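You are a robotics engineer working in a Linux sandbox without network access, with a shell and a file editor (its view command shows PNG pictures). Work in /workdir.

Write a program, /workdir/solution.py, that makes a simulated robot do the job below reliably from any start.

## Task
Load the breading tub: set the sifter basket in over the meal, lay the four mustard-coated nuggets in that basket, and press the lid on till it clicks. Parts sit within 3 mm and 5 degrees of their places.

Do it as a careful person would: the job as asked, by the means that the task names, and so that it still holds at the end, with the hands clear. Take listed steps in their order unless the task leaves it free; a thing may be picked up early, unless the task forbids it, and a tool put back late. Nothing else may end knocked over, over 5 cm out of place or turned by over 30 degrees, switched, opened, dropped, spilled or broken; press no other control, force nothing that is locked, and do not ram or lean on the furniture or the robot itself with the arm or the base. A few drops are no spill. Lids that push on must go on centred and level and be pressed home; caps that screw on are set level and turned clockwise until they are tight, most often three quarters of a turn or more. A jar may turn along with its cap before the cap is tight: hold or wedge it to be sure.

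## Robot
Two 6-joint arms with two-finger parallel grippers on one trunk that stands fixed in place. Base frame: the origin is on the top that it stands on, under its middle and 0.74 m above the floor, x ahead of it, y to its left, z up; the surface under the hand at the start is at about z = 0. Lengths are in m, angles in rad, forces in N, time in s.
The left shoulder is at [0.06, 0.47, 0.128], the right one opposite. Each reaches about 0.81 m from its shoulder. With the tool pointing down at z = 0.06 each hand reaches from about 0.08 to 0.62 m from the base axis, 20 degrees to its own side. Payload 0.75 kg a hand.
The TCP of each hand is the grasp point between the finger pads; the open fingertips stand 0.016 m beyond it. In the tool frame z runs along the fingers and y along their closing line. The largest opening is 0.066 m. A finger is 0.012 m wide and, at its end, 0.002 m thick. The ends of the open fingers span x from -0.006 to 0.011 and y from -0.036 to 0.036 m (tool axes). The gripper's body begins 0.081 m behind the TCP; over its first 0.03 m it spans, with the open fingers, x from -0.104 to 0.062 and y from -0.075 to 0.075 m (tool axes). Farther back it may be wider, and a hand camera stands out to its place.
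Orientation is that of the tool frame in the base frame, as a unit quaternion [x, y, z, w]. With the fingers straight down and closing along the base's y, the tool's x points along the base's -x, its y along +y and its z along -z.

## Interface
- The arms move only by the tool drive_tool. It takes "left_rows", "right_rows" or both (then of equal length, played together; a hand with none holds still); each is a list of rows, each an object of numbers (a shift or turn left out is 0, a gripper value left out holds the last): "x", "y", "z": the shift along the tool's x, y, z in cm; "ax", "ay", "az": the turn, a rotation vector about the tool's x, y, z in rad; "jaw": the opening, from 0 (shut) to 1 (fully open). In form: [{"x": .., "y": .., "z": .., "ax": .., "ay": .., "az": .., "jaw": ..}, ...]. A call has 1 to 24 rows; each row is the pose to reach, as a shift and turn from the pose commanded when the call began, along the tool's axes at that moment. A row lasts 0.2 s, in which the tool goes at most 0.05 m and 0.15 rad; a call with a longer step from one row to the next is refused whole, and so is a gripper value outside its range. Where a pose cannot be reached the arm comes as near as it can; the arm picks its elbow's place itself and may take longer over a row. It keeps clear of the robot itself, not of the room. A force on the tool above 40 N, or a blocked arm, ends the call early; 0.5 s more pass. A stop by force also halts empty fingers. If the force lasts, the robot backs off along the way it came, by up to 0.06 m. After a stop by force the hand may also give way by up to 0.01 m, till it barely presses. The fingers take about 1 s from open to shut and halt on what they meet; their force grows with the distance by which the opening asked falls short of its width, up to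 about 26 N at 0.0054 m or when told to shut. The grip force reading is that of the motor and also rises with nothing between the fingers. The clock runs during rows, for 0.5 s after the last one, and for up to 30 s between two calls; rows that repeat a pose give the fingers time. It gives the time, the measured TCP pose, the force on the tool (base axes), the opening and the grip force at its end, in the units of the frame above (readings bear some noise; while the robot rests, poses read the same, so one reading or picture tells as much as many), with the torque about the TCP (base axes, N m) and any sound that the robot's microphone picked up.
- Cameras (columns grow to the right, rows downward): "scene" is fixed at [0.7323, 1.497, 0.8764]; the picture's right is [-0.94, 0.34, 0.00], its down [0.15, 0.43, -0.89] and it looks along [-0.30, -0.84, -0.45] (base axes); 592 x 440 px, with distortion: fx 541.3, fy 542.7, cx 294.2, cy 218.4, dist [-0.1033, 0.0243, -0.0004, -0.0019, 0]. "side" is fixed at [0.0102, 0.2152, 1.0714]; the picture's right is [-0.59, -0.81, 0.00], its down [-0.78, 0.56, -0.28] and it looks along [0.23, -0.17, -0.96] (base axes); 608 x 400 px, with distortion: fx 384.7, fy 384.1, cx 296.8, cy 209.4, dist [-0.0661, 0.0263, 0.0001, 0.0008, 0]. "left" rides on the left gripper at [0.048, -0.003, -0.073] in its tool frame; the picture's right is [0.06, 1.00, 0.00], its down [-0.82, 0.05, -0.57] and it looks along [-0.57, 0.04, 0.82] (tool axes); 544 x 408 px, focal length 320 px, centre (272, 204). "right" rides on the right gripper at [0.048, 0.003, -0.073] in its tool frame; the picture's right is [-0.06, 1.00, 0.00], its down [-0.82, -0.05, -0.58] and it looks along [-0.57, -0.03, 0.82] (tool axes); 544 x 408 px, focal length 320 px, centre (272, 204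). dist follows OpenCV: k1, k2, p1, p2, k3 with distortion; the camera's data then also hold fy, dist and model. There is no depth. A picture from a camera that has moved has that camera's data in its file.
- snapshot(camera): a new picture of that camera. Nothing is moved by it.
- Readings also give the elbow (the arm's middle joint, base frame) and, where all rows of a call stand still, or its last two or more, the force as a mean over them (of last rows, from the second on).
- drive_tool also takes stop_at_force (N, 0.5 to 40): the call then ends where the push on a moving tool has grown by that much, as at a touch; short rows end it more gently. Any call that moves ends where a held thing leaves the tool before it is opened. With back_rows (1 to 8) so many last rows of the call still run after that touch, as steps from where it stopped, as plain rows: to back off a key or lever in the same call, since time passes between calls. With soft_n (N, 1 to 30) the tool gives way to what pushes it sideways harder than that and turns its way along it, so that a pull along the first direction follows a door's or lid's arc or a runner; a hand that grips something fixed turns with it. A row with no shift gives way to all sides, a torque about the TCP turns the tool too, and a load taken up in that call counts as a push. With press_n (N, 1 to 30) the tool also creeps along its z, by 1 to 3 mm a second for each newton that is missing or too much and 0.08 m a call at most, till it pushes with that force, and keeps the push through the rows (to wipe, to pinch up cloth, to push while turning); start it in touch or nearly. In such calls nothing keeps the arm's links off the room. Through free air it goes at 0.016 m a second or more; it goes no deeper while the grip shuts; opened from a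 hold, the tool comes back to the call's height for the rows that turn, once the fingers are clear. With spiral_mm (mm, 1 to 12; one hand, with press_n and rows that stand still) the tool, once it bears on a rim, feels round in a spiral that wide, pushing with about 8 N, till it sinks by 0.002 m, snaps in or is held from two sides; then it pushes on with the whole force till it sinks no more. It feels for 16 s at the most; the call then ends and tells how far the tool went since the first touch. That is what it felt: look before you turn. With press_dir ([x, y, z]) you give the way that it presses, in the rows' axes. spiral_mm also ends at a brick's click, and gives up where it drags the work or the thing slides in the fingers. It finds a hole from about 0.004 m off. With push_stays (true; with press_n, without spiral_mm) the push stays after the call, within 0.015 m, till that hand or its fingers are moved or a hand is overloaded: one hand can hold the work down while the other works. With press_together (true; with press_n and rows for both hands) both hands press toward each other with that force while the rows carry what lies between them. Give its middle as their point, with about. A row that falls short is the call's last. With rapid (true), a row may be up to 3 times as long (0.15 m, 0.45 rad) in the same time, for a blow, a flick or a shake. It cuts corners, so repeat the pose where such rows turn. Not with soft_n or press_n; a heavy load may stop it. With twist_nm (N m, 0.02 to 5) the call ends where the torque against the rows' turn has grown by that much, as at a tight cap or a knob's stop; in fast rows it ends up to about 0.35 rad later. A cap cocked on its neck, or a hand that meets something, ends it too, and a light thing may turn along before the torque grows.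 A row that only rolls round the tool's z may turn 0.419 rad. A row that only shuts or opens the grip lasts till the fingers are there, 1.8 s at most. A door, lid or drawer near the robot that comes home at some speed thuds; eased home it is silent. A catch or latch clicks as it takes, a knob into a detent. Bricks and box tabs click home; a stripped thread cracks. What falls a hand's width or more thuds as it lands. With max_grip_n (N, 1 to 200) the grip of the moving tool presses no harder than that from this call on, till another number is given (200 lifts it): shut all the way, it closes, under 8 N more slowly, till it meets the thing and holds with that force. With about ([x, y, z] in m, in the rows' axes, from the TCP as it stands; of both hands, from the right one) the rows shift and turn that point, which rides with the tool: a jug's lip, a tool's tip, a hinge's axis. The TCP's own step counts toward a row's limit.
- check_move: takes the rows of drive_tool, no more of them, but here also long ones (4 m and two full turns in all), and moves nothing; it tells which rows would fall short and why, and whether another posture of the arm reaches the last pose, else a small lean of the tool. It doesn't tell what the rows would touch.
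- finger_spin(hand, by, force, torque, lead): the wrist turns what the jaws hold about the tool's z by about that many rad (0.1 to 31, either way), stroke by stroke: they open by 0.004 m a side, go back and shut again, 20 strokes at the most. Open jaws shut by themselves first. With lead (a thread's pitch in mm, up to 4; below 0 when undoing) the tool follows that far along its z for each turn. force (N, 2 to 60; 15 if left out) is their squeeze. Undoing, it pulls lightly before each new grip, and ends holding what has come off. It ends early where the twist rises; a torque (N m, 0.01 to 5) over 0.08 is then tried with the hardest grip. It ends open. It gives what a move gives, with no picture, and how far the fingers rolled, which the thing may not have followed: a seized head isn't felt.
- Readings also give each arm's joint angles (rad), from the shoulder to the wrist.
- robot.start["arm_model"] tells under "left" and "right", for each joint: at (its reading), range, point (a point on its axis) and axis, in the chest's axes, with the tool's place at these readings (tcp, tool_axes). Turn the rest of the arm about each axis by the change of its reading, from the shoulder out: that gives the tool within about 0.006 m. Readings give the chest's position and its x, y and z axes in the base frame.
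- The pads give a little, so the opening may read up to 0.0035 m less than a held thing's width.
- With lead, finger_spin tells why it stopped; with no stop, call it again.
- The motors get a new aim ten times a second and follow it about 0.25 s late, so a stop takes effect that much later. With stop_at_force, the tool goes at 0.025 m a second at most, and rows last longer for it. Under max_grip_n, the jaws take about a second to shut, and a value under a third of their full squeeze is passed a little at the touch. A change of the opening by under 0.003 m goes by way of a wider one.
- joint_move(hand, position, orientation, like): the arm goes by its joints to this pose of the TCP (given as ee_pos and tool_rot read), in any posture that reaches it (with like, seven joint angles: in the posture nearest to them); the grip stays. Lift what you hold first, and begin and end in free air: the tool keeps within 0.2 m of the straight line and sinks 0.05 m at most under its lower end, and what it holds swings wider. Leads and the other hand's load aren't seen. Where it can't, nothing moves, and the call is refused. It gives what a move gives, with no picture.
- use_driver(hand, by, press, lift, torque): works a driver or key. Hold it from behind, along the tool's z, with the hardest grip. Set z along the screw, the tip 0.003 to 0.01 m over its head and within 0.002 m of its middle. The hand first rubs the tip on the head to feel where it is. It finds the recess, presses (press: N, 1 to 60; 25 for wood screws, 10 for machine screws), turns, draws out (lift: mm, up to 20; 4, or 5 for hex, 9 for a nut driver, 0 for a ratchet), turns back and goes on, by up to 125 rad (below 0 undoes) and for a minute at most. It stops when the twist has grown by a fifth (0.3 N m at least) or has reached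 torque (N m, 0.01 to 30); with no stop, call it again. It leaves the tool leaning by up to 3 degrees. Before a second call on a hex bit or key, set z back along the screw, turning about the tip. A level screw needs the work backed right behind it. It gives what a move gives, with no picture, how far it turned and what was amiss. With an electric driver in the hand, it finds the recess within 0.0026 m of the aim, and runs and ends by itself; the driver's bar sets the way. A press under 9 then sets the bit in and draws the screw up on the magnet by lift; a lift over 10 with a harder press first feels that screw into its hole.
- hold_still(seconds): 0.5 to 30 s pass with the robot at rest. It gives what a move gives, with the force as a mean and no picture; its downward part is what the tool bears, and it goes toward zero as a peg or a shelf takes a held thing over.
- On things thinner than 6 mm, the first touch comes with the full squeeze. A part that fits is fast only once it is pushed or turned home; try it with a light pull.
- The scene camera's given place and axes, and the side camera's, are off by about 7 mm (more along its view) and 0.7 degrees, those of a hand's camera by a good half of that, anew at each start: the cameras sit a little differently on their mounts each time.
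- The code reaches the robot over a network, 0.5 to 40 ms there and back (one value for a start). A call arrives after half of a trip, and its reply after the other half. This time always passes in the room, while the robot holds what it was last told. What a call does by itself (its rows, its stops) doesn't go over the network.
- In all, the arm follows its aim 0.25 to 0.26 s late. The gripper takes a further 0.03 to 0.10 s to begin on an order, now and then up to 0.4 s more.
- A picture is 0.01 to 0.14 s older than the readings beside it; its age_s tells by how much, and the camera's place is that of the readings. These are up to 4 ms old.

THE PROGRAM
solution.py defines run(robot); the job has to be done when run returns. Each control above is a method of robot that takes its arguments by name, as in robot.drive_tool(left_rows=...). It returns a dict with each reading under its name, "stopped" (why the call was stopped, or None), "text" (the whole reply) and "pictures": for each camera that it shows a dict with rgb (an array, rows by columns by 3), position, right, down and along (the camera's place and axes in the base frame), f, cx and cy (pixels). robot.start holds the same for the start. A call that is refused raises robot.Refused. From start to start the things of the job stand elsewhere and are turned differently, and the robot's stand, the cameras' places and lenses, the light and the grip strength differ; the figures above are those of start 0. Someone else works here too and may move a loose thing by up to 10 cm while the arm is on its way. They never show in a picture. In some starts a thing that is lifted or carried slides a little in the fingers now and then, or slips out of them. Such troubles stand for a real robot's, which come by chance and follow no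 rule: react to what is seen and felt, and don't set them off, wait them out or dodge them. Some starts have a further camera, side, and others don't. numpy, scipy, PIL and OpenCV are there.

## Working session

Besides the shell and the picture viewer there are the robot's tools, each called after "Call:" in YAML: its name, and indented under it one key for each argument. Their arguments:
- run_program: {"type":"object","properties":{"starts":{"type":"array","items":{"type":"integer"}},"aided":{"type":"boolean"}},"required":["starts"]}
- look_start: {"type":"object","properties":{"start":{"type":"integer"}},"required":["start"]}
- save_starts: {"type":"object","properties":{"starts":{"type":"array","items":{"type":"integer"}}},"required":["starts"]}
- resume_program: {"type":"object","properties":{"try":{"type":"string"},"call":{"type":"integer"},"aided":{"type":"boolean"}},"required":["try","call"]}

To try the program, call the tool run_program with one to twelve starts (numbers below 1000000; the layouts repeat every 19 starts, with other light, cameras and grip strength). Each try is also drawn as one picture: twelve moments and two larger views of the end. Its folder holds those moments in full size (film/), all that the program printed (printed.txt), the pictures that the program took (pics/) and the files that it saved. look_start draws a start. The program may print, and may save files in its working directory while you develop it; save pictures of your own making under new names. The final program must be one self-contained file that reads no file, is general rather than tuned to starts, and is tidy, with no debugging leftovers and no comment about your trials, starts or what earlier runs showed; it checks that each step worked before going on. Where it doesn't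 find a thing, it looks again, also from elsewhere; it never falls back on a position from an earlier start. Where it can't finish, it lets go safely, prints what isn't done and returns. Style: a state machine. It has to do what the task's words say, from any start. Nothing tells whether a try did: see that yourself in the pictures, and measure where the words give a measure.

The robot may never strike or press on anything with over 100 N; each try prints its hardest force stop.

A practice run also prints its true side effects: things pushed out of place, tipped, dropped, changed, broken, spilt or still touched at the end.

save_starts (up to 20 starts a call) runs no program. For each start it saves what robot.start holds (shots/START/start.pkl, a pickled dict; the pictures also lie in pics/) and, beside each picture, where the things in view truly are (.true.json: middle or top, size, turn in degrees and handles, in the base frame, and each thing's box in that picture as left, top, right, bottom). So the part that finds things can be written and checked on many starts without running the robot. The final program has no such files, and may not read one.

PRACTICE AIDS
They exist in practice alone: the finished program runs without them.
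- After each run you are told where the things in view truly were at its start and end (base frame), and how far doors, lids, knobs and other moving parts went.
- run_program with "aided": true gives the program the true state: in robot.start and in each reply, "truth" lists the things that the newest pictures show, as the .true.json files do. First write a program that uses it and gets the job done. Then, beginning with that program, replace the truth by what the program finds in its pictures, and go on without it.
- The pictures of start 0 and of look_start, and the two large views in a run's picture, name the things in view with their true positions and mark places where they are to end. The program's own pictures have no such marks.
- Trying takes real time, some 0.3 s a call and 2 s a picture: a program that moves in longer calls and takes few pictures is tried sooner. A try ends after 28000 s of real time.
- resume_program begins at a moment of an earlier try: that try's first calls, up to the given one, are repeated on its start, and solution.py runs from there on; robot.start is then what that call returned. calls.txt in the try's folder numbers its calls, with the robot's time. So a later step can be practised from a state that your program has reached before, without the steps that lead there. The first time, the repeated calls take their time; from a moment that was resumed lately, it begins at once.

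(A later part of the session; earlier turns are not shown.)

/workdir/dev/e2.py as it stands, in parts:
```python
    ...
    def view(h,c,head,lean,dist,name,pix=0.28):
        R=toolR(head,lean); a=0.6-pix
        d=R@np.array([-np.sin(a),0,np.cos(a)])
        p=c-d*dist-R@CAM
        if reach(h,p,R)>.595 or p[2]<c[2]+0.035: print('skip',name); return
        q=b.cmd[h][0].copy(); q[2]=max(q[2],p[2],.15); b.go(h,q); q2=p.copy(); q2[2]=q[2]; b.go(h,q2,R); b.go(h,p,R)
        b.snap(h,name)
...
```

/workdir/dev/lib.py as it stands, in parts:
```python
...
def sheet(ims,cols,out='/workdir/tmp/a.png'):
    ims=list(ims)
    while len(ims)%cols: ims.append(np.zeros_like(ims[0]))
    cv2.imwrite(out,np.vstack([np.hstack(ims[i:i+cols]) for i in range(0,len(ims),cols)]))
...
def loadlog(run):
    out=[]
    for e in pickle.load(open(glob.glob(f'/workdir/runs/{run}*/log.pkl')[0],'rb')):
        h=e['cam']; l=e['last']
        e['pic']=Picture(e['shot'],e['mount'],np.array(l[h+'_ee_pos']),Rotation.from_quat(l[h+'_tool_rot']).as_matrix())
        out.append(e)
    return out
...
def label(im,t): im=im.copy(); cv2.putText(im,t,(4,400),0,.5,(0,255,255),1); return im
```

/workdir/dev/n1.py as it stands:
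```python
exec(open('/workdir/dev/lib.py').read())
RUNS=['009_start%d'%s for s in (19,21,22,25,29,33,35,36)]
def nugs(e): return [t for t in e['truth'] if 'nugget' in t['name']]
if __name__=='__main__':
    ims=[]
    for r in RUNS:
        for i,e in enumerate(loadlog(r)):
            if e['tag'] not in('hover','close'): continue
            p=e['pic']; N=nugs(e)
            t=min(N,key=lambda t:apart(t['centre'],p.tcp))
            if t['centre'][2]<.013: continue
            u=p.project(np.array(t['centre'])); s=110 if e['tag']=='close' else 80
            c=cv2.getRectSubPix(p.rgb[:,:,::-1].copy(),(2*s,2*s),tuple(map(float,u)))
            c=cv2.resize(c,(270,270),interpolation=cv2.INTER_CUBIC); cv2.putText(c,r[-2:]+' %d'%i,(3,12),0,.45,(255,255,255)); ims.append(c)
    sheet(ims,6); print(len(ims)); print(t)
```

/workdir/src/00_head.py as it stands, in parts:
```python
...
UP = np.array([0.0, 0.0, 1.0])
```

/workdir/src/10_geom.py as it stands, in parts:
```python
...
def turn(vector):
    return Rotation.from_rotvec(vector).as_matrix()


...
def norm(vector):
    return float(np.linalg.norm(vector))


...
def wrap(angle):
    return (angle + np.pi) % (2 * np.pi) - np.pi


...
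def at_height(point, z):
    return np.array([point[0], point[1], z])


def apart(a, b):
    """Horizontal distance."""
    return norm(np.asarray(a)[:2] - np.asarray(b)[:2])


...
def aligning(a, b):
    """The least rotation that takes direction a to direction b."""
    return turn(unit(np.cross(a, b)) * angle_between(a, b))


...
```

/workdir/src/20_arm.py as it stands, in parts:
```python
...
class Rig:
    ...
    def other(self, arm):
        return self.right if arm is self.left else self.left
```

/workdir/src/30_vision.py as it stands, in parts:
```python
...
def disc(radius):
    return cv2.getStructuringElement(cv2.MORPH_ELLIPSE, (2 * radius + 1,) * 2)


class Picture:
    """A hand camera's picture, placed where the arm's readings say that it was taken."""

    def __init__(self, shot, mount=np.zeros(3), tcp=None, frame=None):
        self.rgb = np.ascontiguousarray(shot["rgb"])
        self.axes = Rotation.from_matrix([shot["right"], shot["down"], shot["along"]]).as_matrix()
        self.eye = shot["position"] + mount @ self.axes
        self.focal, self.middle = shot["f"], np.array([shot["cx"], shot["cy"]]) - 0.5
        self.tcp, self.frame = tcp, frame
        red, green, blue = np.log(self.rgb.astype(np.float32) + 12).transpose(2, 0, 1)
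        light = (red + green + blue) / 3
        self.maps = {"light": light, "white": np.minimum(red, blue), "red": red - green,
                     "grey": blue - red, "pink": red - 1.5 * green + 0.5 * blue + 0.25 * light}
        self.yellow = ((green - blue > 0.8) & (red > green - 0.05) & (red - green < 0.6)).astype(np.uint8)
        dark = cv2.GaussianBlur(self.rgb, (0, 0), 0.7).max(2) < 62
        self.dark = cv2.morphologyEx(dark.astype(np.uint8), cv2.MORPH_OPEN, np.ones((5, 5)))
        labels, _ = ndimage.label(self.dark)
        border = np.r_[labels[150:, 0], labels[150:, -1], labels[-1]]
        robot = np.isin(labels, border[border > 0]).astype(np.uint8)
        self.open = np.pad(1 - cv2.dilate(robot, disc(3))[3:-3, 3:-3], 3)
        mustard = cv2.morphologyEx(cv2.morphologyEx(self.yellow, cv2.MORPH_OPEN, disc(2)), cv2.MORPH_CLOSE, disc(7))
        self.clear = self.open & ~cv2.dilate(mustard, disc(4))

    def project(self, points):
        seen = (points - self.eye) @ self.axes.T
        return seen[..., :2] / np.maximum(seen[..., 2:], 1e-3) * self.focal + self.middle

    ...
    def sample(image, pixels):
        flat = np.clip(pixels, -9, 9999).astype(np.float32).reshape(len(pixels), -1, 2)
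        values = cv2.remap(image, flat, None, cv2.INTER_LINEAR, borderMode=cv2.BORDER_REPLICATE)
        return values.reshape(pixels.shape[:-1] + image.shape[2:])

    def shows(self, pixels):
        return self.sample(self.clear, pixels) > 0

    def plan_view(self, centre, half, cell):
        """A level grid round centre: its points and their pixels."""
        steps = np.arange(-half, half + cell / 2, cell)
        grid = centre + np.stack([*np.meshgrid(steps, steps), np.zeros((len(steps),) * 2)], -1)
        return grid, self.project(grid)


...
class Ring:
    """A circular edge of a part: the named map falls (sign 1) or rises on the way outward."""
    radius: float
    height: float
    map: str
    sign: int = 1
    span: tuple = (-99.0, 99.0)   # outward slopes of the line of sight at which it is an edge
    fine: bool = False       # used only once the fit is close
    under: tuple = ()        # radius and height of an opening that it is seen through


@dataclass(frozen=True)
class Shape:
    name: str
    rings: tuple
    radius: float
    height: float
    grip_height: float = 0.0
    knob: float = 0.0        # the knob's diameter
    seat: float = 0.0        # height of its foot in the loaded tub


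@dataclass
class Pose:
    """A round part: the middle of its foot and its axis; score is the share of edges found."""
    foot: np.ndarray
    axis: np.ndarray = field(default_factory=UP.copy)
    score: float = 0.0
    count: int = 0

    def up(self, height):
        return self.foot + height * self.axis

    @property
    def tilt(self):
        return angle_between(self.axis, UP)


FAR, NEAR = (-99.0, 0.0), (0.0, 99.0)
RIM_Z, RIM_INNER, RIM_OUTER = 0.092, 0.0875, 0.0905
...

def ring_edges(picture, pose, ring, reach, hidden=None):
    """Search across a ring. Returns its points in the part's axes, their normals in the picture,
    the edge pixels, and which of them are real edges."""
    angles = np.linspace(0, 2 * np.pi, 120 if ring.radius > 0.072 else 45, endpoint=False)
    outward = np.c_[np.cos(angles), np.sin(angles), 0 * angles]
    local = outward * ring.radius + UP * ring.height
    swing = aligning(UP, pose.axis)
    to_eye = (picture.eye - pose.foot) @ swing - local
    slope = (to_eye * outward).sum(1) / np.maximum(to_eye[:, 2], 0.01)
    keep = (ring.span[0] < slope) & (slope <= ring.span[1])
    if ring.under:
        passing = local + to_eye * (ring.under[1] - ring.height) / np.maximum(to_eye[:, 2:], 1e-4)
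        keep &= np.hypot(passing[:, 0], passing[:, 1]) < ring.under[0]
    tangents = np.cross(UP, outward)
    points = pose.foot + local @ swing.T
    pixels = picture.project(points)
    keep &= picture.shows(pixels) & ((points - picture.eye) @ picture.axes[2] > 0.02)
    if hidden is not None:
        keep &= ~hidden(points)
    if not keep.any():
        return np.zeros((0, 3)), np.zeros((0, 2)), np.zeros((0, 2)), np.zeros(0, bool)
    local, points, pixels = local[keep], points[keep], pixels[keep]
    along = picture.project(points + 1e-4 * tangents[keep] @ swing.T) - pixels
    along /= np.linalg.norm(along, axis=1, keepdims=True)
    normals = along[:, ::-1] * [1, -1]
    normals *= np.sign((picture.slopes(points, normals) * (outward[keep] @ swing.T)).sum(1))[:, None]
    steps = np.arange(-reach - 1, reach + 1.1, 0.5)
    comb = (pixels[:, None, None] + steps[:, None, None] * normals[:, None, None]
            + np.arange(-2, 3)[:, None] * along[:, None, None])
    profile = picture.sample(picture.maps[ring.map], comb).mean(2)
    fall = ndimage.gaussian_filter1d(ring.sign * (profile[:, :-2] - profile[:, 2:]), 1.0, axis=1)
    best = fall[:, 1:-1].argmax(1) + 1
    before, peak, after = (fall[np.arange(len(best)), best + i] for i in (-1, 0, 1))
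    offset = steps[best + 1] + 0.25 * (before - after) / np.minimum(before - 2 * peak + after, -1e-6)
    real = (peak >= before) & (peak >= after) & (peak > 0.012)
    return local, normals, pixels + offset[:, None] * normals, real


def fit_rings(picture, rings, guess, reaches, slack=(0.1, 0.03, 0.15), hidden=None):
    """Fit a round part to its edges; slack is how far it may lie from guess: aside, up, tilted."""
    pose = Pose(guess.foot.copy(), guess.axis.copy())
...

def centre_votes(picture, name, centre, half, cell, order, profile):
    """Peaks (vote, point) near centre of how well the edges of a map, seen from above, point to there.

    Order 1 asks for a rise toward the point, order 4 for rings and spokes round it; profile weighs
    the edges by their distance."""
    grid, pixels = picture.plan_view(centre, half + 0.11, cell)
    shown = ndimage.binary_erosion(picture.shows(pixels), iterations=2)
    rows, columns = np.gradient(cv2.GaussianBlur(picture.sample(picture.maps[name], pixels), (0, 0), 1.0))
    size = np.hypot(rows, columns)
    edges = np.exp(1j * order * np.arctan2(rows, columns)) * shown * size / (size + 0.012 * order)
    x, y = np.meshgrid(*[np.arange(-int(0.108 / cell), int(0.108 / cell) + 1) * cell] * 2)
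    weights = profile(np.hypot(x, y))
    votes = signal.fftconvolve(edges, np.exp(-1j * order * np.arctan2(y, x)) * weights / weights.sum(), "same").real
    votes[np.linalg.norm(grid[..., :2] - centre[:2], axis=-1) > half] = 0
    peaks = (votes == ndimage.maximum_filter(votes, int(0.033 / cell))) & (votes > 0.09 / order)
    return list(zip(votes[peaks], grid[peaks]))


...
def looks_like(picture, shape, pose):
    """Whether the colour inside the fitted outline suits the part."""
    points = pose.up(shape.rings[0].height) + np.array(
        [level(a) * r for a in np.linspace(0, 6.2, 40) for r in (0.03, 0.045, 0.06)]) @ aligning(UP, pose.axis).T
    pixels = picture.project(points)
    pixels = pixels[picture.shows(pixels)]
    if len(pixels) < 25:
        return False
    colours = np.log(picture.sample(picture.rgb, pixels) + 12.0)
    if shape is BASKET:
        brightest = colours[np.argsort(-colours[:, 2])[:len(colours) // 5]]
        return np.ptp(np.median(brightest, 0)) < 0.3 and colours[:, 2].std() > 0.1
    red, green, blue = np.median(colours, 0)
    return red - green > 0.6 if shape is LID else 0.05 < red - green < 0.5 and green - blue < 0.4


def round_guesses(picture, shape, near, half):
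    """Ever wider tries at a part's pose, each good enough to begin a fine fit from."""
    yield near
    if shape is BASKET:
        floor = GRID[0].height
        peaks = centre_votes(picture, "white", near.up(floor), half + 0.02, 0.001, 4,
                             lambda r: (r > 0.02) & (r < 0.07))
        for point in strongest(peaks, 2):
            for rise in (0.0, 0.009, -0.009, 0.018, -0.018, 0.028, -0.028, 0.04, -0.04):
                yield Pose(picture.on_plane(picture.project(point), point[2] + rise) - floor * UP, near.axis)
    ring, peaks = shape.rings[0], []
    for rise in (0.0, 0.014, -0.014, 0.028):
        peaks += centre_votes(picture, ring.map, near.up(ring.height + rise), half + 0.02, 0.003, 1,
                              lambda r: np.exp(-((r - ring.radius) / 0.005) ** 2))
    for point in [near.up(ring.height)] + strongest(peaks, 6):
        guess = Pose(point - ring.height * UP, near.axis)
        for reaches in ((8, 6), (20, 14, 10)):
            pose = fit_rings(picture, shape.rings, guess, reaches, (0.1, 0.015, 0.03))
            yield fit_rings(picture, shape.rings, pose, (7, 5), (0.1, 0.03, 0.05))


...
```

View /workdir/tmp/a.png

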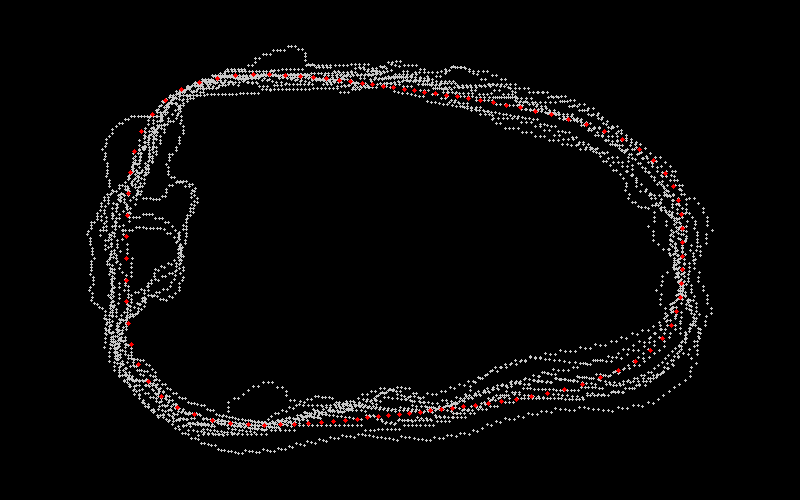

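```bash
cd /workdir && cp -r src tmp/src_before_nuggets && python - <<'E'
s=open('src/30_vision.py').read()
# --- maps
s=s.replace('''        dark = cv2.GaussianBlur(self.rgb, (0, 0), 0.7).max(2) < 62
''','''        soft = cv2.GaussianBlur(self.rgb, (0, 0), 0.7)
        dark = soft.max(2) < 62
''')
s=s.replace('''        self.clear = self.open & ~cv2.dilate(mustard, disc(4))
''','''        self.clear = self.open & ~cv2.dilate(mustard, disc(4))
        self.maps["coat"], self.smear = mustard_maps(soft.astype(np.float32))
        ground = cv2.medianBlur(soft[..., 0], 11).astype(np.float32)
        self.maps["line"] = np.minimum(np.abs(np.log((soft[..., 0] + 12.0) / (ground + 12))), 0.2)
''')
s=s.replace('''class Picture:
''','''def mustard_maps(rgb):
    """Where nuggets show, and where smears: nuggets hold less blue than the table, smears none."""
    red, green, blue = rgb.transpose(2, 0, 1)
    blueness = blue / (green + 1)
    blueness /= np.median(np.r_[blueness[(blueness > 0.6) & (blueness < 0.85)], 0.72])
    warm = (red > 1.05 * green) & (red < 1.9 * green) & (green > 35)
    return (0.15 * warm * np.interp(blueness, [0.12, 0.26, 0.6, 0.95], [0, 1, 1, 0]).astype(np.float32),
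            (warm & (blueness < 0.15)).astype(np.float32))


class Picture:
''')
s=s.replace('''    def shows(self, pixels):
        return self.sample(self.clear, pixels) > 0
''','''    def shows(self, pixels, mustard=False):
        return self.sample(self.open if mustard else self.clear, pixels) > 0
''')
s=s.replace('''    """A circular edge of a part: the named map falls (sign 1) or rises on the way outward."""''',
'''    """A level edge round a part: the named map falls (sign 1) or rises on the way outward."""''')
s=s.replace('''    under: tuple = ()        # radius and height of an opening that it is seen through
''','''    under: tuple = ()        # radius and height of an opening that it is seen through
    form: tuple = (1.0, 2.0, 0.0)   # a superellipse's length over width, power and taper
    bulge: float = 0.0       # radius to which the edge is rounded
    rough: float = 0.0       # how far the real edge may stray

    def outline(self, count):
        """Points round the edge and their outward normals, in the part's axes."""
        stretch, power, taper = self.form
        angles = np.linspace(0, 2 * np.pi, count, endpoint=False)
        x, y = np.array([np.cos(angles), np.sin(angles)]) / np.linalg.norm(
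            [np.cos(angles), np.sin(angles)], power, axis=0)
        points = np.c_[x * stretch, y * (1 - taper * x), 0 * x] * self.radius
        outward = np.cross(np.roll(points, -1, 0) - np.roll(points, 1, 0), UP)
        return points + UP * self.height, outward / np.linalg.norm(outward, axis=1, keepdims=True)
''')
s=s.replace('''    """A round part: the middle of its foot and its axis; score is the share of edges found."""
    foot: np.ndarray
    axis: np.ndarray = field(default_factory=UP.copy)
''','''    """A part: the middle of its foot, its axis and its turn; score is the share of edges found."""
    foot: np.ndarray
    axis: np.ndarray = field(default_factory=UP.copy)
    heading: float = 0.0
''')
s=s.replace('''    @property
    def tilt(self):''','''    @property
    def frame(self):
        return aligning(UP, self.axis) @ turn(UP * self.heading)

    @property
    def tilt(self):''')
a=s.index('def ring_edges'); b=s.index('def centre_votes')
s=s[:a]+'''def ring_edges(picture, pose, ring, reach, hidden=None):
    """Search across a ring. Returns its points in the part's axes, their normals in the picture,
    the edge pixels, and which of them are real edges."""
    local, outward = ring.outline(120 if ring.radius > 0.072 else 45)
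    swing = pose.frame
    to_eye = (picture.eye - pose.foot) @ swing - local
    facing = (to_eye * outward).sum(1)
    slope = facing / np.maximum(to_eye[:, 2], 0.01)
    keep = (ring.span[0] < slope) & (slope <= ring.span[1])
    if ring.under:
        passing = local + to_eye * (ring.under[1] - ring.height) / np.maximum(to_eye[:, 2:], 1e-4)
        keep &= np.hypot(passing[:, 0], passing[:, 1]) < ring.under[0]
    if ring.bulge:
        grazing = outward - to_eye * (facing / (to_eye**2).sum(1))[:, None]
        local = local + ring.bulge * (grazing / np.linalg.norm(grazing, axis=1, keepdims=True) - outward)
    tangents = np.cross(UP, outward)
    points = pose.foot + local @ swing.T
    pixels = picture.project(points)
    keep &= picture.shows(pixels, ring.map == "coat") & ((points - picture.eye) @ picture.axes[2] > 0.02)
    if hidden is not None:
        keep &= ~hidden(points)
    if not keep.any():
        return np.zeros((0, 3)), np.zeros((0, 2)), np.zeros((0, 2)), np.zeros(0, bool)
    local, points, pixels = local[keep], points[keep], pixels[keep]
    along = picture.project(points + 1e-4 * tangents[keep] @ swing.T) - pixels
    along /= np.linalg.norm(along, axis=1, keepdims=True)
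    normals = along[:, ::-1] * [1, -1]
    normals *= np.sign((picture.slopes(points, normals) * (outward[keep] @ swing.T)).sum(1))[:, None]
    steps = np.arange(-reach - 1, reach + 1.1, 0.5)
    comb = (pixels[:, None, None] + steps[:, None, None] * normals[:, None, None]
            + np.arange(-2, 3)[:, None] * along[:, None, None])
    profile = picture.sample(picture.maps[ring.map], comb).mean(2)
    fall = ndimage.gaussian_filter1d(ring.sign * (profile[:, :-2] - profile[:, 2:]), 1.0, axis=1)
    best = fall[:, 1:-1].argmax(1) + 1
    before, peak, after = (fall[np.arange(len(best)), best + i] for i in (-1, 0, 1))
    offset = steps[best + 1] + 0.25 * (before - after) / np.minimum(before - 2 * peak + after, -1e-6)
    real = (peak >= before) & (peak >= after) & (peak > 0.012)
    return local, normals, pixels + offset[:, None] * normals, real


def fit_rings(picture, rings, guess, reaches, slack=(0.1, 0.03, 0.15, 1e-4), hidden=None):
    """Fit a part to its edges; slack is how far it may lie from guess: aside, up, tilted, turned."""
    pose = Pose(guess.foot.copy(), guess.axis.copy(), guess.heading)
    stiffness = 1 / np.array(slack)[[0, 0, 1, 2, 2, 3]] ** 2
    grain = max(1.0, rings[0].rough * picture.focal / norm(guess.foot - picture.eye))
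    for reach in reaches:
        used = [ring for ring in rings if reach <= 2.5 or not ring.fine]
        found = [ring_edges(picture, pose, ring, reach * grain, hidden) for ring in used]
        local, normals, edges, real = (np.concatenate(part) for part in zip(*found))
        if real.sum() < 15:
            return pose
        for scale in np.maximum(reach / np.array([2, 3, 4, 6, 8]), 0.6 if grain > 1 else 0.35):
            arms = local @ pose.frame.T
            miss = ((edges - picture.project(pose.foot + arms)) * normals).sum(1) / grain
            slopes = picture.slopes(pose.foot + arms, normals) / grain
            jacobian = np.c_[slopes, np.cross(arms, slopes)]
            weights = real / (1 + (miss / scale) ** 2) ** 1.5
            back = np.r_[guess.foot - pose.foot, np.cross(pose.axis, guess.axis)[:2], guess.heading - pose.heading]
            step = np.linalg.solve(jacobian.T * weights @ jacobian + np.diag(stiffness),
                                   jacobian.T @ (weights * miss) + stiffness * back)
            pose = Pose(pose.foot + step[:3], turn([*step[3:5], 0]) @ pose.axis, pose.heading + step[5])
    pose.count = int((real & (np.abs(miss) < 0.9)).sum())
    pose.score = pose.count / len(real)
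    return pose


'''+s[b:]
s=s.replace("(0.1, 0.015, 0.03))","(0.1, 0.015, 0.03, 1e-4))").replace("(0.1, 0.03, 0.05))","(0.1, 0.03, 0.05, 1e-4))")
s=s.replace("for r in (0.03, 0.045, 0.06)]) @ aligning(UP, pose.axis).T","for r in (0.03, 0.045, 0.06)]) @ pose.frame.T")
s+='''


# ---------------------------------------------------------------- nuggets and their dish

NUGGET = Ring(0.0163, 0.0105, "coat", form=(1.76, 3.4, 0.22), bulge=0.007, rough=0.0013)
DISH = Ring(0.105, 0.028, "line", form=(1.0, 12.0, 0.0), rough=0.001)


def stencil(ring, heading, cell, grow=0.0):
    """A ring's filled outline as a small picture of a plan view."""
    points, outward = ring.outline(60)
    size = int((np.abs(points[:, :2]).max() * 1.45 + 0.006) / cell)
    corners = ((points + grow * outward) @ turn(UP * heading).T)[:, :2] / cell + size
    return cv2.fillPoly(np.zeros((2 * size + 1,) * 2, np.float32), [np.int32(corners * 16)], 1.0, shift=4)


def best_matches(image, shown, kernels, threshold, spacing):
    """Peaks (value, row, column, kernel's index) of the best kernel's response; hidden pixels count 0."""
    responses = np.array([cv2.filter2D(image * shown, -1, kernel, borderType=cv2.BORDER_CONSTANT)
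                          for kernel in kernels])
    best = responses.max(0)
    peaks = np.argwhere((best == ndimage.maximum_filter(best, spacing)) & (best > threshold))
    return sorted(((best[r, c], r, c, responses[:, r, c].argmax()) for r, c in peaks), reverse=True)


def fit_nugget(picture, guess):
    """Fit a nugget's outline, either end first. Returns its pose, or None."""
    fits = []
    for flip in (0.0, np.pi):
        pose = Pose(guess.foot, guess.axis, guess.heading + flip)
        pose = fit_rings(picture, [NUGGET], pose, (3, 2.5), (0.02, 0.005, 1e-4, 0.3))
        fits.append(fit_rings(picture, [NUGGET], pose, (2.5, 2, 1.5), (0.02, 0.015, 1e-4, 0.3)))
    pose = max(fits, key=lambda fit: fit.count)
    return pose if pose.count >= 18 else None


def find_nuggets(picture, centre, half):
    """All the nuggets within half of centre, which lies on what they rest on."""
    cell, headings = 0.0015, np.linspace(0, np.pi, 12, endpoint=False)
    grid, pixels = picture.plan_view(centre + NUGGET.height * UP, half, cell)
    shown = picture.shows(pixels, True) & ((grid - picture.eye) @ picture.axes[2] > 0.03)
    coat = picture.sample(picture.maps["coat"] / 0.15 - picture.smear, pixels)
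    insides = [stencil(NUGGET, heading, cell, -0.0015) for heading in headings]
    borders = [stencil(NUGGET, heading, cell, 0.006) - stencil(NUGGET, heading, cell, 0.0015) for heading in headings]
    kernels = [inside / inside.sum() - 0.7 * border / border.sum() for inside, border in zip(insides, borders)]
    found = []
    for value, row, column, index in best_matches(coat, shown, kernels, 0.35, 17):
        guess = Pose(grid[row, column] - NUGGET.height * UP, UP, headings[index])
        pose = fit_nugget(picture, guess)
        if pose and all(apart(pose.foot, other.foot) > 0.025 for other in found):
            pose.value, pose.guess = value, guess
            found.append(pose)
    return found
'''
open('src/30_vision.py','w').write(s)
E
cat > dev/n5.py <<'E'
import sys
exec(open('/workdir/dev/n1.py').read().split("if __name__")[0])
def draw(p,F,ring=None):
    im=p.rgb[:,:,::-1].copy()
    for f in F:
        l,n,ed,real=ring_edges(p,f,ring or NUGGET,3); u=p.project(f.foot+l@f.frame.T)
        for a in u: cv2.circle(im,tuple(a.round().astype(int)),1,(255,0,0),-1)
    return im
if __name__=='__main__':
  bad=[]; t0=time.time(); n=0
  for r in RUNS:
    for i,e in enumerate(loadlog(r)):
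        p=e['pic']
        if e['cam']=='left': continue
        N=nugs(e); n+=1
        if e['tag']=='survey': F=find_nuggets(p,np.array([.3,-.27,0]),.36)
        else: F=find_nuggets(p,at_height(p.tcp,0),.12)
        used=set(); out=[]
        for f in F:
            t=min(N,key=lambda t:apart(t['centre'],f.foot)) if N else None
            d=f.foot-at_height(t['centre'],t['foot_top_z'][0]) if t else np.ones(3)
            ok=norm(d[:2])<.035
            if ok: used.add(id(t))
            else: bad.append(label(draw(p,[f]),f'FP {r} {i}'))
            out.append('%s v%.2f c%d s%.2f %s %s'%('  ' if ok else 'FP',f.value,f.count,f.score,(d*1000).round().astype(int) if ok else f.foot.round(2).tolist(),'%d'%np.degrees(wrap(f.heading-np.radians(t['yaw']+90))) if ok else ''))
        miss=[t['centre'] for t in N if id(t) not in used and p.shows(p.project(np.array([t['centre']])),True)[0] and (e['tag']=='survey' or apart(t['centre'],p.tcp)<.1)]
        if miss: bad.append(label(draw(p,F),f'miss {r} {i}'))
        if out or miss: print(r[-2:],i,e['tag'][:3],' |'.join(out),'MISS' if miss else '',miss or '')
  print((time.time()-t0)/n,len(bad))
  if bad: sheet([cv2.resize(b,None,fx=.75,fy=.75) for b in bad[:16]],4)
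E
python dev/n5.py
```

```text
19 2 sur    v0.77 c24 s0.53 [17 16 -9] 9 |   v0.75 c18 s0.40 [27  8  0] 172  
19 4 sur  MISS [[0.43, -0.318, 0.016]]
19 5 sur    v0.88 c22 s0.49 [-11  18 -11] -162 |   v0.82 c23 s0.51 [-11  10  -2] 9 |   v0.78 c22 s0.49 [-5 12 12] 2  
19 6 sur    v0.89 c23 s0.51 [-12  30  -7] -163 |   v0.82 c23 s0.51 [-7 25 -9] -158 |   v0.77 c22 s0.49 [ 0 22  0] 6 |   v0.59 c25 s0.78 [-9  7  4] 3  
19 7 hov    v0.85 c26 s0.58 [-3 11 -6] 5 |   v0.63 c20 s0.44 [17 17 -1] 12 MISS [[0.331, -0.294, 0.016]]
19 8 clo    v0.86 c19 s0.42 [ 7  1 -5] 172 |   v0.82 c27 s0.60 [  1   4 -10] 16  
19 9 hov    v0.66 c35 s0.78 [-7  1  1] 3  
19 10 clo    v0.64 c36 s0.80 [-4  0 -1] 3  
19 11 hov    v0.63 c20 s0.44 [-6  7 -5] 9  
19 12 clo    v0.68 c27 s0.60 [-2  4 -1] 4  
19 13 hov    v0.79 c28 s0.62 [ 1  9 -7] 0  
19 14 clo    v0.80 c31 s0.69 [ 3  6 -7] 0  
21 2 sur  MISS [[0.332, -0.302, 0.016]]
21 4 sur  MISS [[0.447, -0.525, 0.011]]
21 5 sur    v0.74 c27 s0.60 [-17   9 -15] 155 |   v0.66 c22 s0.49 [-26   3   9] 1 |FP v0.61 c26 s0.58 [0.41, -0.51, -0.0]   
21 6 sur    v0.78 c31 s0.69 [-18   7   3] -1 |   v0.72 c28 s0.62 [-16   7 -11] 155 |   v0.66 c18 s0.40 [ 4  6 -2] -30 |   v0.65 c21 s0.47 [-22   2   4] 2 MISS [[0.447, -0.525, 0.011]]
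21 7 hov    v0.81 c33 s0.73 [-11  -1  -2] -2 |   v0.75 c23 s0.57 [-12  -8  -8] -3 |FP v0.56 c18 s0.40 [0.3, -0.32, -0.01]   
21 8 clo    v0.76 c34 s0.76 [-5 -5 -4] -2  
21 9 hov    v0.66 c35 s0.78 [-2 11  0] -4  
21 10 clo    v0.59 c30 s0.67 [-1  4  2] -5  
21 11 hov    v0.71 c19 s0.42 [-1  4 -4] 137 MISS [[0.333, -0.4, 0.016]]
21 12 clo    v0.68 c20 s0.44 [  6  -4 -10] -35  
21 13 hov    v0.71 c22 s0.49 [-3  0  5] -4 |   v0.66 c25 s0.56 [-6  6 -9] -20 |   v0.49 c18 s0.40 [ 23  19 -12] 103  
21 14 clo    v0.81 c27 s0.60 [ 5  5 -6] -172 |   v0.71 c20 s0.44 [-17 -10   0] 176 |   v0.66 c27 s0.60 [-2  0 -3] -20  
22 2 sur  MISS [[0.475, -0.284, 0.011]]
22 3 sur    v0.66 c20 s0.44 [14 16  0] -13  
22 4 sur    v0.55 c22 s0.49 [21  4 -1] -13  
22 5 sur    v0.69 c23 s0.53 [ 19  -7 -11] 177 |   v0.60 c20 s0.44 [12  1  8] 1 |   v0.55 c26 s0.58 [19  4  1] 157 MISS [[0.29, -0.283, 0.016]]
22 6 sur    v0.74 c31 s0.69 [12  0  1] 0 |   v0.70 c30 s0.67 [ 16  -8 -10] -179 |FP v0.64 c18 s0.40 [0.37, -0.38, 0.01]  |   v0.60 c24 s0.53 [11 -1 -2] 1 |   v0.58 c26 s0.58 [17  0 -3] 153  
22 7 hov    v0.87 c28 s0.62 [6 5 1] -2 |   v0.64 c22 s0.65 [5 7 4] 1 |FP v0.58 c18 s0.40 [0.37, -0.31, -0.01]  |FP v0.55 c20 s0.44 [0.35, -0.39, 0.0]  |FP v0.44 c18 s0.40 [0.39, -0.36, 0.0]   
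22 8 clo    v0.83 c29 s0.64 [0 5 2] 0 |   v0.69 c19 s0.51 [13 22 -5] 3 |FP v0.46 c18 s0.40 [0.39, -0.36, 0.0]   
22 9 hov    v0.81 c26 s0.58 [7 0 0] 0 |   v0.66 c28 s0.62 [ 6  4 -5] -1 |FP v0.40 c18 s0.40 [0.39, -0.35, -0.0]   
22 10 clo    v0.73 c28 s0.62 [-1  6 -9] -9 |   v0.63 c28 s0.62 [ 3  1 -3] 0  
22 11 hov    v0.75 c30 s0.67 [ 5 -6  1] 0  
22 12 clo    v0.74 c29 s0.64 [ 2 -4 -1] 0  
22 13 hov    v0.69 c29 s0.81 [8 4 3] 0  
22 14 clo    v0.63 c31 s0.69 [ 2  4 -1] 0  
25 2 sur    v0.90 c24 s0.53 [17 12 -3] -1  
25 5 sur    v0.74 c20 s0.44 [ 5 -8  2] 8 |FP v0.60 c20 s0.44 [0.32, -0.34, 0.0]   
25 6 sur    v0.70 c27 s0.60 [11 -4  0] 1 |FP v0.59 c21 s0.47 [0.32, -0.34, 0.0]  |   v0.53 c19 s0.42 [ 22  12 -10] -18 |FP v0.47 c25 s0.56 [0.3, -0.35, -0.02]  |FP v0.46 c19 s0.42 [0.26, -0.34, 0.01]  MISS [[0.309, -0.261, 0.016]]
25 7 hov    v0.87 c35 s0.78 [ 1  8 -5] 3  
25 8 clo    v0.78 c34 s0.76 [-2  6 -6] 5  
25 9 hov    v0.68 c25 s0.62 [ 4  8 -6] 160 |   v0.67 c26 s0.76 [14  3  3] 0 |   v0.60 c18 s0.40 [31  1  0] -18 |FP v0.60 c20 s0.44 [0.3, -0.34, 0.0]   
25 10 clo FP v0.58 c18 s0.40 [0.3, -0.34, -0.0]  MISS [[0.236, -0.29, 0.016]]
25 11 hov    v0.81 c23 s0.51 [ 9 -2  1] -171 |   v0.54 c23 s0.72 [12 -6  1] 1  
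25 12 clo    v0.82 c26 s0.58 [ 3  3 -5] 3 |   v0.50 c22 s0.65 [10 -6  1] 0  
25 13 hov    v0.75 c32 s0.71 [ 7 -3  3] 2  
29 2 sur  MISS [[0.499, -0.348, 0.011]]
29 4 sur    v0.69 c35 s0.78 [  3 -16   6] 0  
29 5 sur    v0.74 c18 s0.40 [-1 -3 -5] 93 |   v0.68 c33 s0.73 [  2 -22   3] 1 |FP v0.50 c20 s0.49 [0.31, -0.27, -0.01]  MISS [[0.281, -0.354, 0.016]]
29 6 sur    v0.75 c22 s0.49 [  2  -1 -12] 107 |   v0.70 c35 s0.78 [ -2 -28   4] 2 |   v0.68 c33 s0.73 [  5 -15  -1] -3 |   v0.67 c21 s0.47 [-20 -28   6] 110 |   v0.64 c36 s0.80 [  2 -18   4] -2 |FP v0.52 c21 s0.47 [0.31, -0.28, -0.01]   
29 7 hov  MISS [[0.36, -0.359, 0.016]]
29 8 clo    v0.67 c28 s0.62 [ 2 -4 -3] -2  
29 9 hov    v0.72 c29 s0.83 [ 5 -9  1] -2 MISS [[0.36, -0.359, 0.016]]
29 10 clo    v0.76 c19 s0.54 [ 6  4 -5] -5 |   v0.69 c33 s0.73 [ 3 -4 -2] -1 |FP v0.45 c19 s0.49 [0.31, -0.26, -0.01]   
29 11 hov    v0.66 c27 s0.60 [ 10  -2 -12] 11  
29 12 clo    v0.60 c27 s0.60 [ 8  1 -8] -164  
29 13 hov    v0.72 c28 s0.62 [ 3 -5  3] -3  
29 14 clo    v0.72 c32 s0.71 [ 1 -1 -2] -2  
33 2 sur    v0.47 c23 s0.82 [-17  20   4] -2  
33 3 sur  MISS [[0.453, -0.203, 0.011]]
33 4 sur  MISS [[0.419, -0.532, 0.011], [0.453, -0.203, 0.011]]
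33 5 sur    v0.77 c25 s0.56 [-1 17  0] -3 |   v0.65 c30 s0.86 [-6 21 -1] -2 MISS [[0.295, -0.286, 0.016]]
33 6 sur    v0.79 c25 s0.56 [ 5 10 -7] -24 |   v0.75 c29 s0.64 [-1 15 -1] -3 |   v0.71 c37 s0.88 [-14  25  16] -2 |FP v0.56 c24 s0.53 [0.37, -0.3, -0.02]  MISS [[0.453, -0.203, 0.011]]
33 7 hov    v0.77 c21 s0.47 [-1  6  2] -17  
33 8 clo    v0.68 c23 s0.51 [ 0  2 -4] -18  
33 9 hov    v0.66 c33 s0.73 [6 3 1] -1 |   v0.46 c18 s0.40 [ 3 -2 -2] 29  
33 10 clo    v0.62 c39 s0.87 [ 2  2 -3] -2  
33 11 hov    v0.71 c32 s0.71 [0 8 3] -2  
33 12 clo    v0.64 c33 s0.73 [-1  5  0] -1  
33 13 hov    v0.68 c40 s0.89 [-8 15  6] -2 MISS [[0.326, -0.422, 0.016]]
33 14 clo    v0.71 c21 s0.53 [-7 -1 -6] -160 |   v0.66 c34 s0.76 [-8  8  2] -2  
35 5 sur    v0.69 c27 s0.60 [-8 -8  6] 0 MISS [[0.288, -0.343, 0.016]]
35 6 sur    v0.72 c24 s0.53 [ -5 -11   3] -1 |   v0.68 c22 s0.49 [ -5 -14   0] -179 |   v0.67 c28 s0.62 [-7 -9  6] 0 MISS [[0.171, -0.233, 0.011]]
35 7 hov    v0.75 c24 s0.53 [ 35   1 -16] 3 |   v0.70 c22 s0.49 [ -2  -8 -10] -2 MISS [[0.288, -0.343, 0.016]]
35 8 clo    v0.75 c24 s0.53 [25  3 -5] 0 |   v0.66 c22 s0.49 [-2 -6 -7] -2  
35 9 hov    v0.71 c34 s0.76 [-3 -3 -1] -2  
35 10 clo    v0.68 c34 s0.76 [-2 -1 -3] -1  
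35 11 hov    v0.79 c21 s0.47 [-5 -7  2] 0 |   v0.68 c22 s0.49 [-3 -5 -2] -4 MISS [[0.265, -0.263, 0.016]]
35 12 clo    v0.85 c20 s0.44 [-1 -5 -6] 2  
35 13 hov    v0.67 c28 s0.62 [ 3 -7 -4] -4 MISS [[0.265, -0.263, 0.016]]
35 14 clo    v0.66 c31 s0.69 [ 3 -6 -6] -5 |   v0.60 c22 s0.49 [  6 -10  -1] -125  
36 4 sur    v0.70 c24 s0.53 [ 32 -13  -6] 172 |   v0.64 c27 s0.60 [ 22 -16  -5] 9  
36 5 sur    v0.85 c25 s0.56 [ 20  -5 -10] -169 |   v0.79 c22 s0.49 [12 -6 -5] -176 |   v0.68 c31 s0.69 [10 -4  4] -1 |   v0.65 c27 s0.61 [15 -5  5] -165  
36 6 sur    v0.86 c25 s0.56 [ 18   1 -12] -169 |   v0.78 c23 s0.51 [10  0 -5] -176 |   v0.70 c29 s0.64 [7 2 4] -1 |   v0.62 c27 s0.60 [12  1  3] -166  
36 7 hov    v0.82 c29 s0.64 [ 2 -6  2] 4 |   v0.72 c31 s0.69 [  4 -13  -2] 5 |FP v0.50 c19 s0.42 [0.38, -0.33, 0.01]   
36 8 clo    v0.77 c33 s0.73 [ 0 -2 -1] 5 |   v0.71 c25 s0.56 [ 1 -5 -3] -174  
36 9 hov    v0.63 c29 s0.64 [-1 -8 -1] 3  
36 10 clo    v0.60 c34 s0.76 [ 0 -3 -1] 3  
36 11 hov    v0.84 c23 s0.51 [ 10  -1 -10] -172 |   v0.75 c21 s0.47 [-6  4  1] 0 |FP v0.56 c18 s0.42 [0.35, -0.41, -0.0]   
36 12 clo    v0.87 c38 s0.84 [ 1 -1  2] 3 |   v0.73 c21 s0.47 [-10   9  -2] -1  
36 13 hov    v0.70 c25 s0.56 [ 7 -7  0] 2 |   v0.61 c22 s0.49 [ 8 -2  9] -161  
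36 14 clo    v0.71 c28 s0.62 [ 7 -3 -7] 5 MISS [[0.469, -0.473, 0.011]]
0.4717800686660322 45
```

```bash
cd /workdir && cat > dev/n2.py <<'E'
exec(open('/workdir/dev/n1.py').read().split("if __name__")[0])
ims=[]
for r,i in (('19',7),('21',11),('25',10),('25',6),('29',7),('29',6),('33',13),('35',7),('35',11),('22',6)):
    e=loadlog('009_start'+r)[i]; p=e['pic']; N=[t for t in nugs(e) if t['centre'][2]>.013]
    t=min(N,key=lambda t:apart(t['centre'],p.tcp))
    cen=np.array(t['centre']) if e['tag']!='survey' else np.mean([t['centre'] for t in N],0)
    grid,px=p.plan_view(cen,.075 if e['tag']!='survey' else .1,.00075 if e['tag']!='survey' else .001)
    c=p.sample(p.rgb.astype(np.float32),px)
    R,G,B=c.transpose(2,0,1)
    g=lambda a,lo,hi: cv2.cvtColor(np.clip((a-lo)/(hi-lo)*255,0,255).astype(np.uint8),cv2.COLOR_GRAY2BGR)
    q=cv2.GaussianBlur(B/(G+1)/.73,(0,0),.8)
    qo=cv2.morphologyEx(q,cv2.MORPH_OPEN,disc(5))
    lr=np.log(R+8); hp=lr-cv2.GaussianBlur(lr,(0,0),5)
    row=[c[:,:,::-1].astype(np.uint8),cv2.applyColorMap(g(q,0,1),cv2.COLORMAP_JET),cv2.applyColorMap(g(qo,0,1),cv2.COLORMAP_JET),g(hp,-.12,.12)]
    ims+= [cv2.resize(x,(200,200)) for x in row]
sheet(ims,8)
E
python dev/n2.py
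```

```text
(no output)
```

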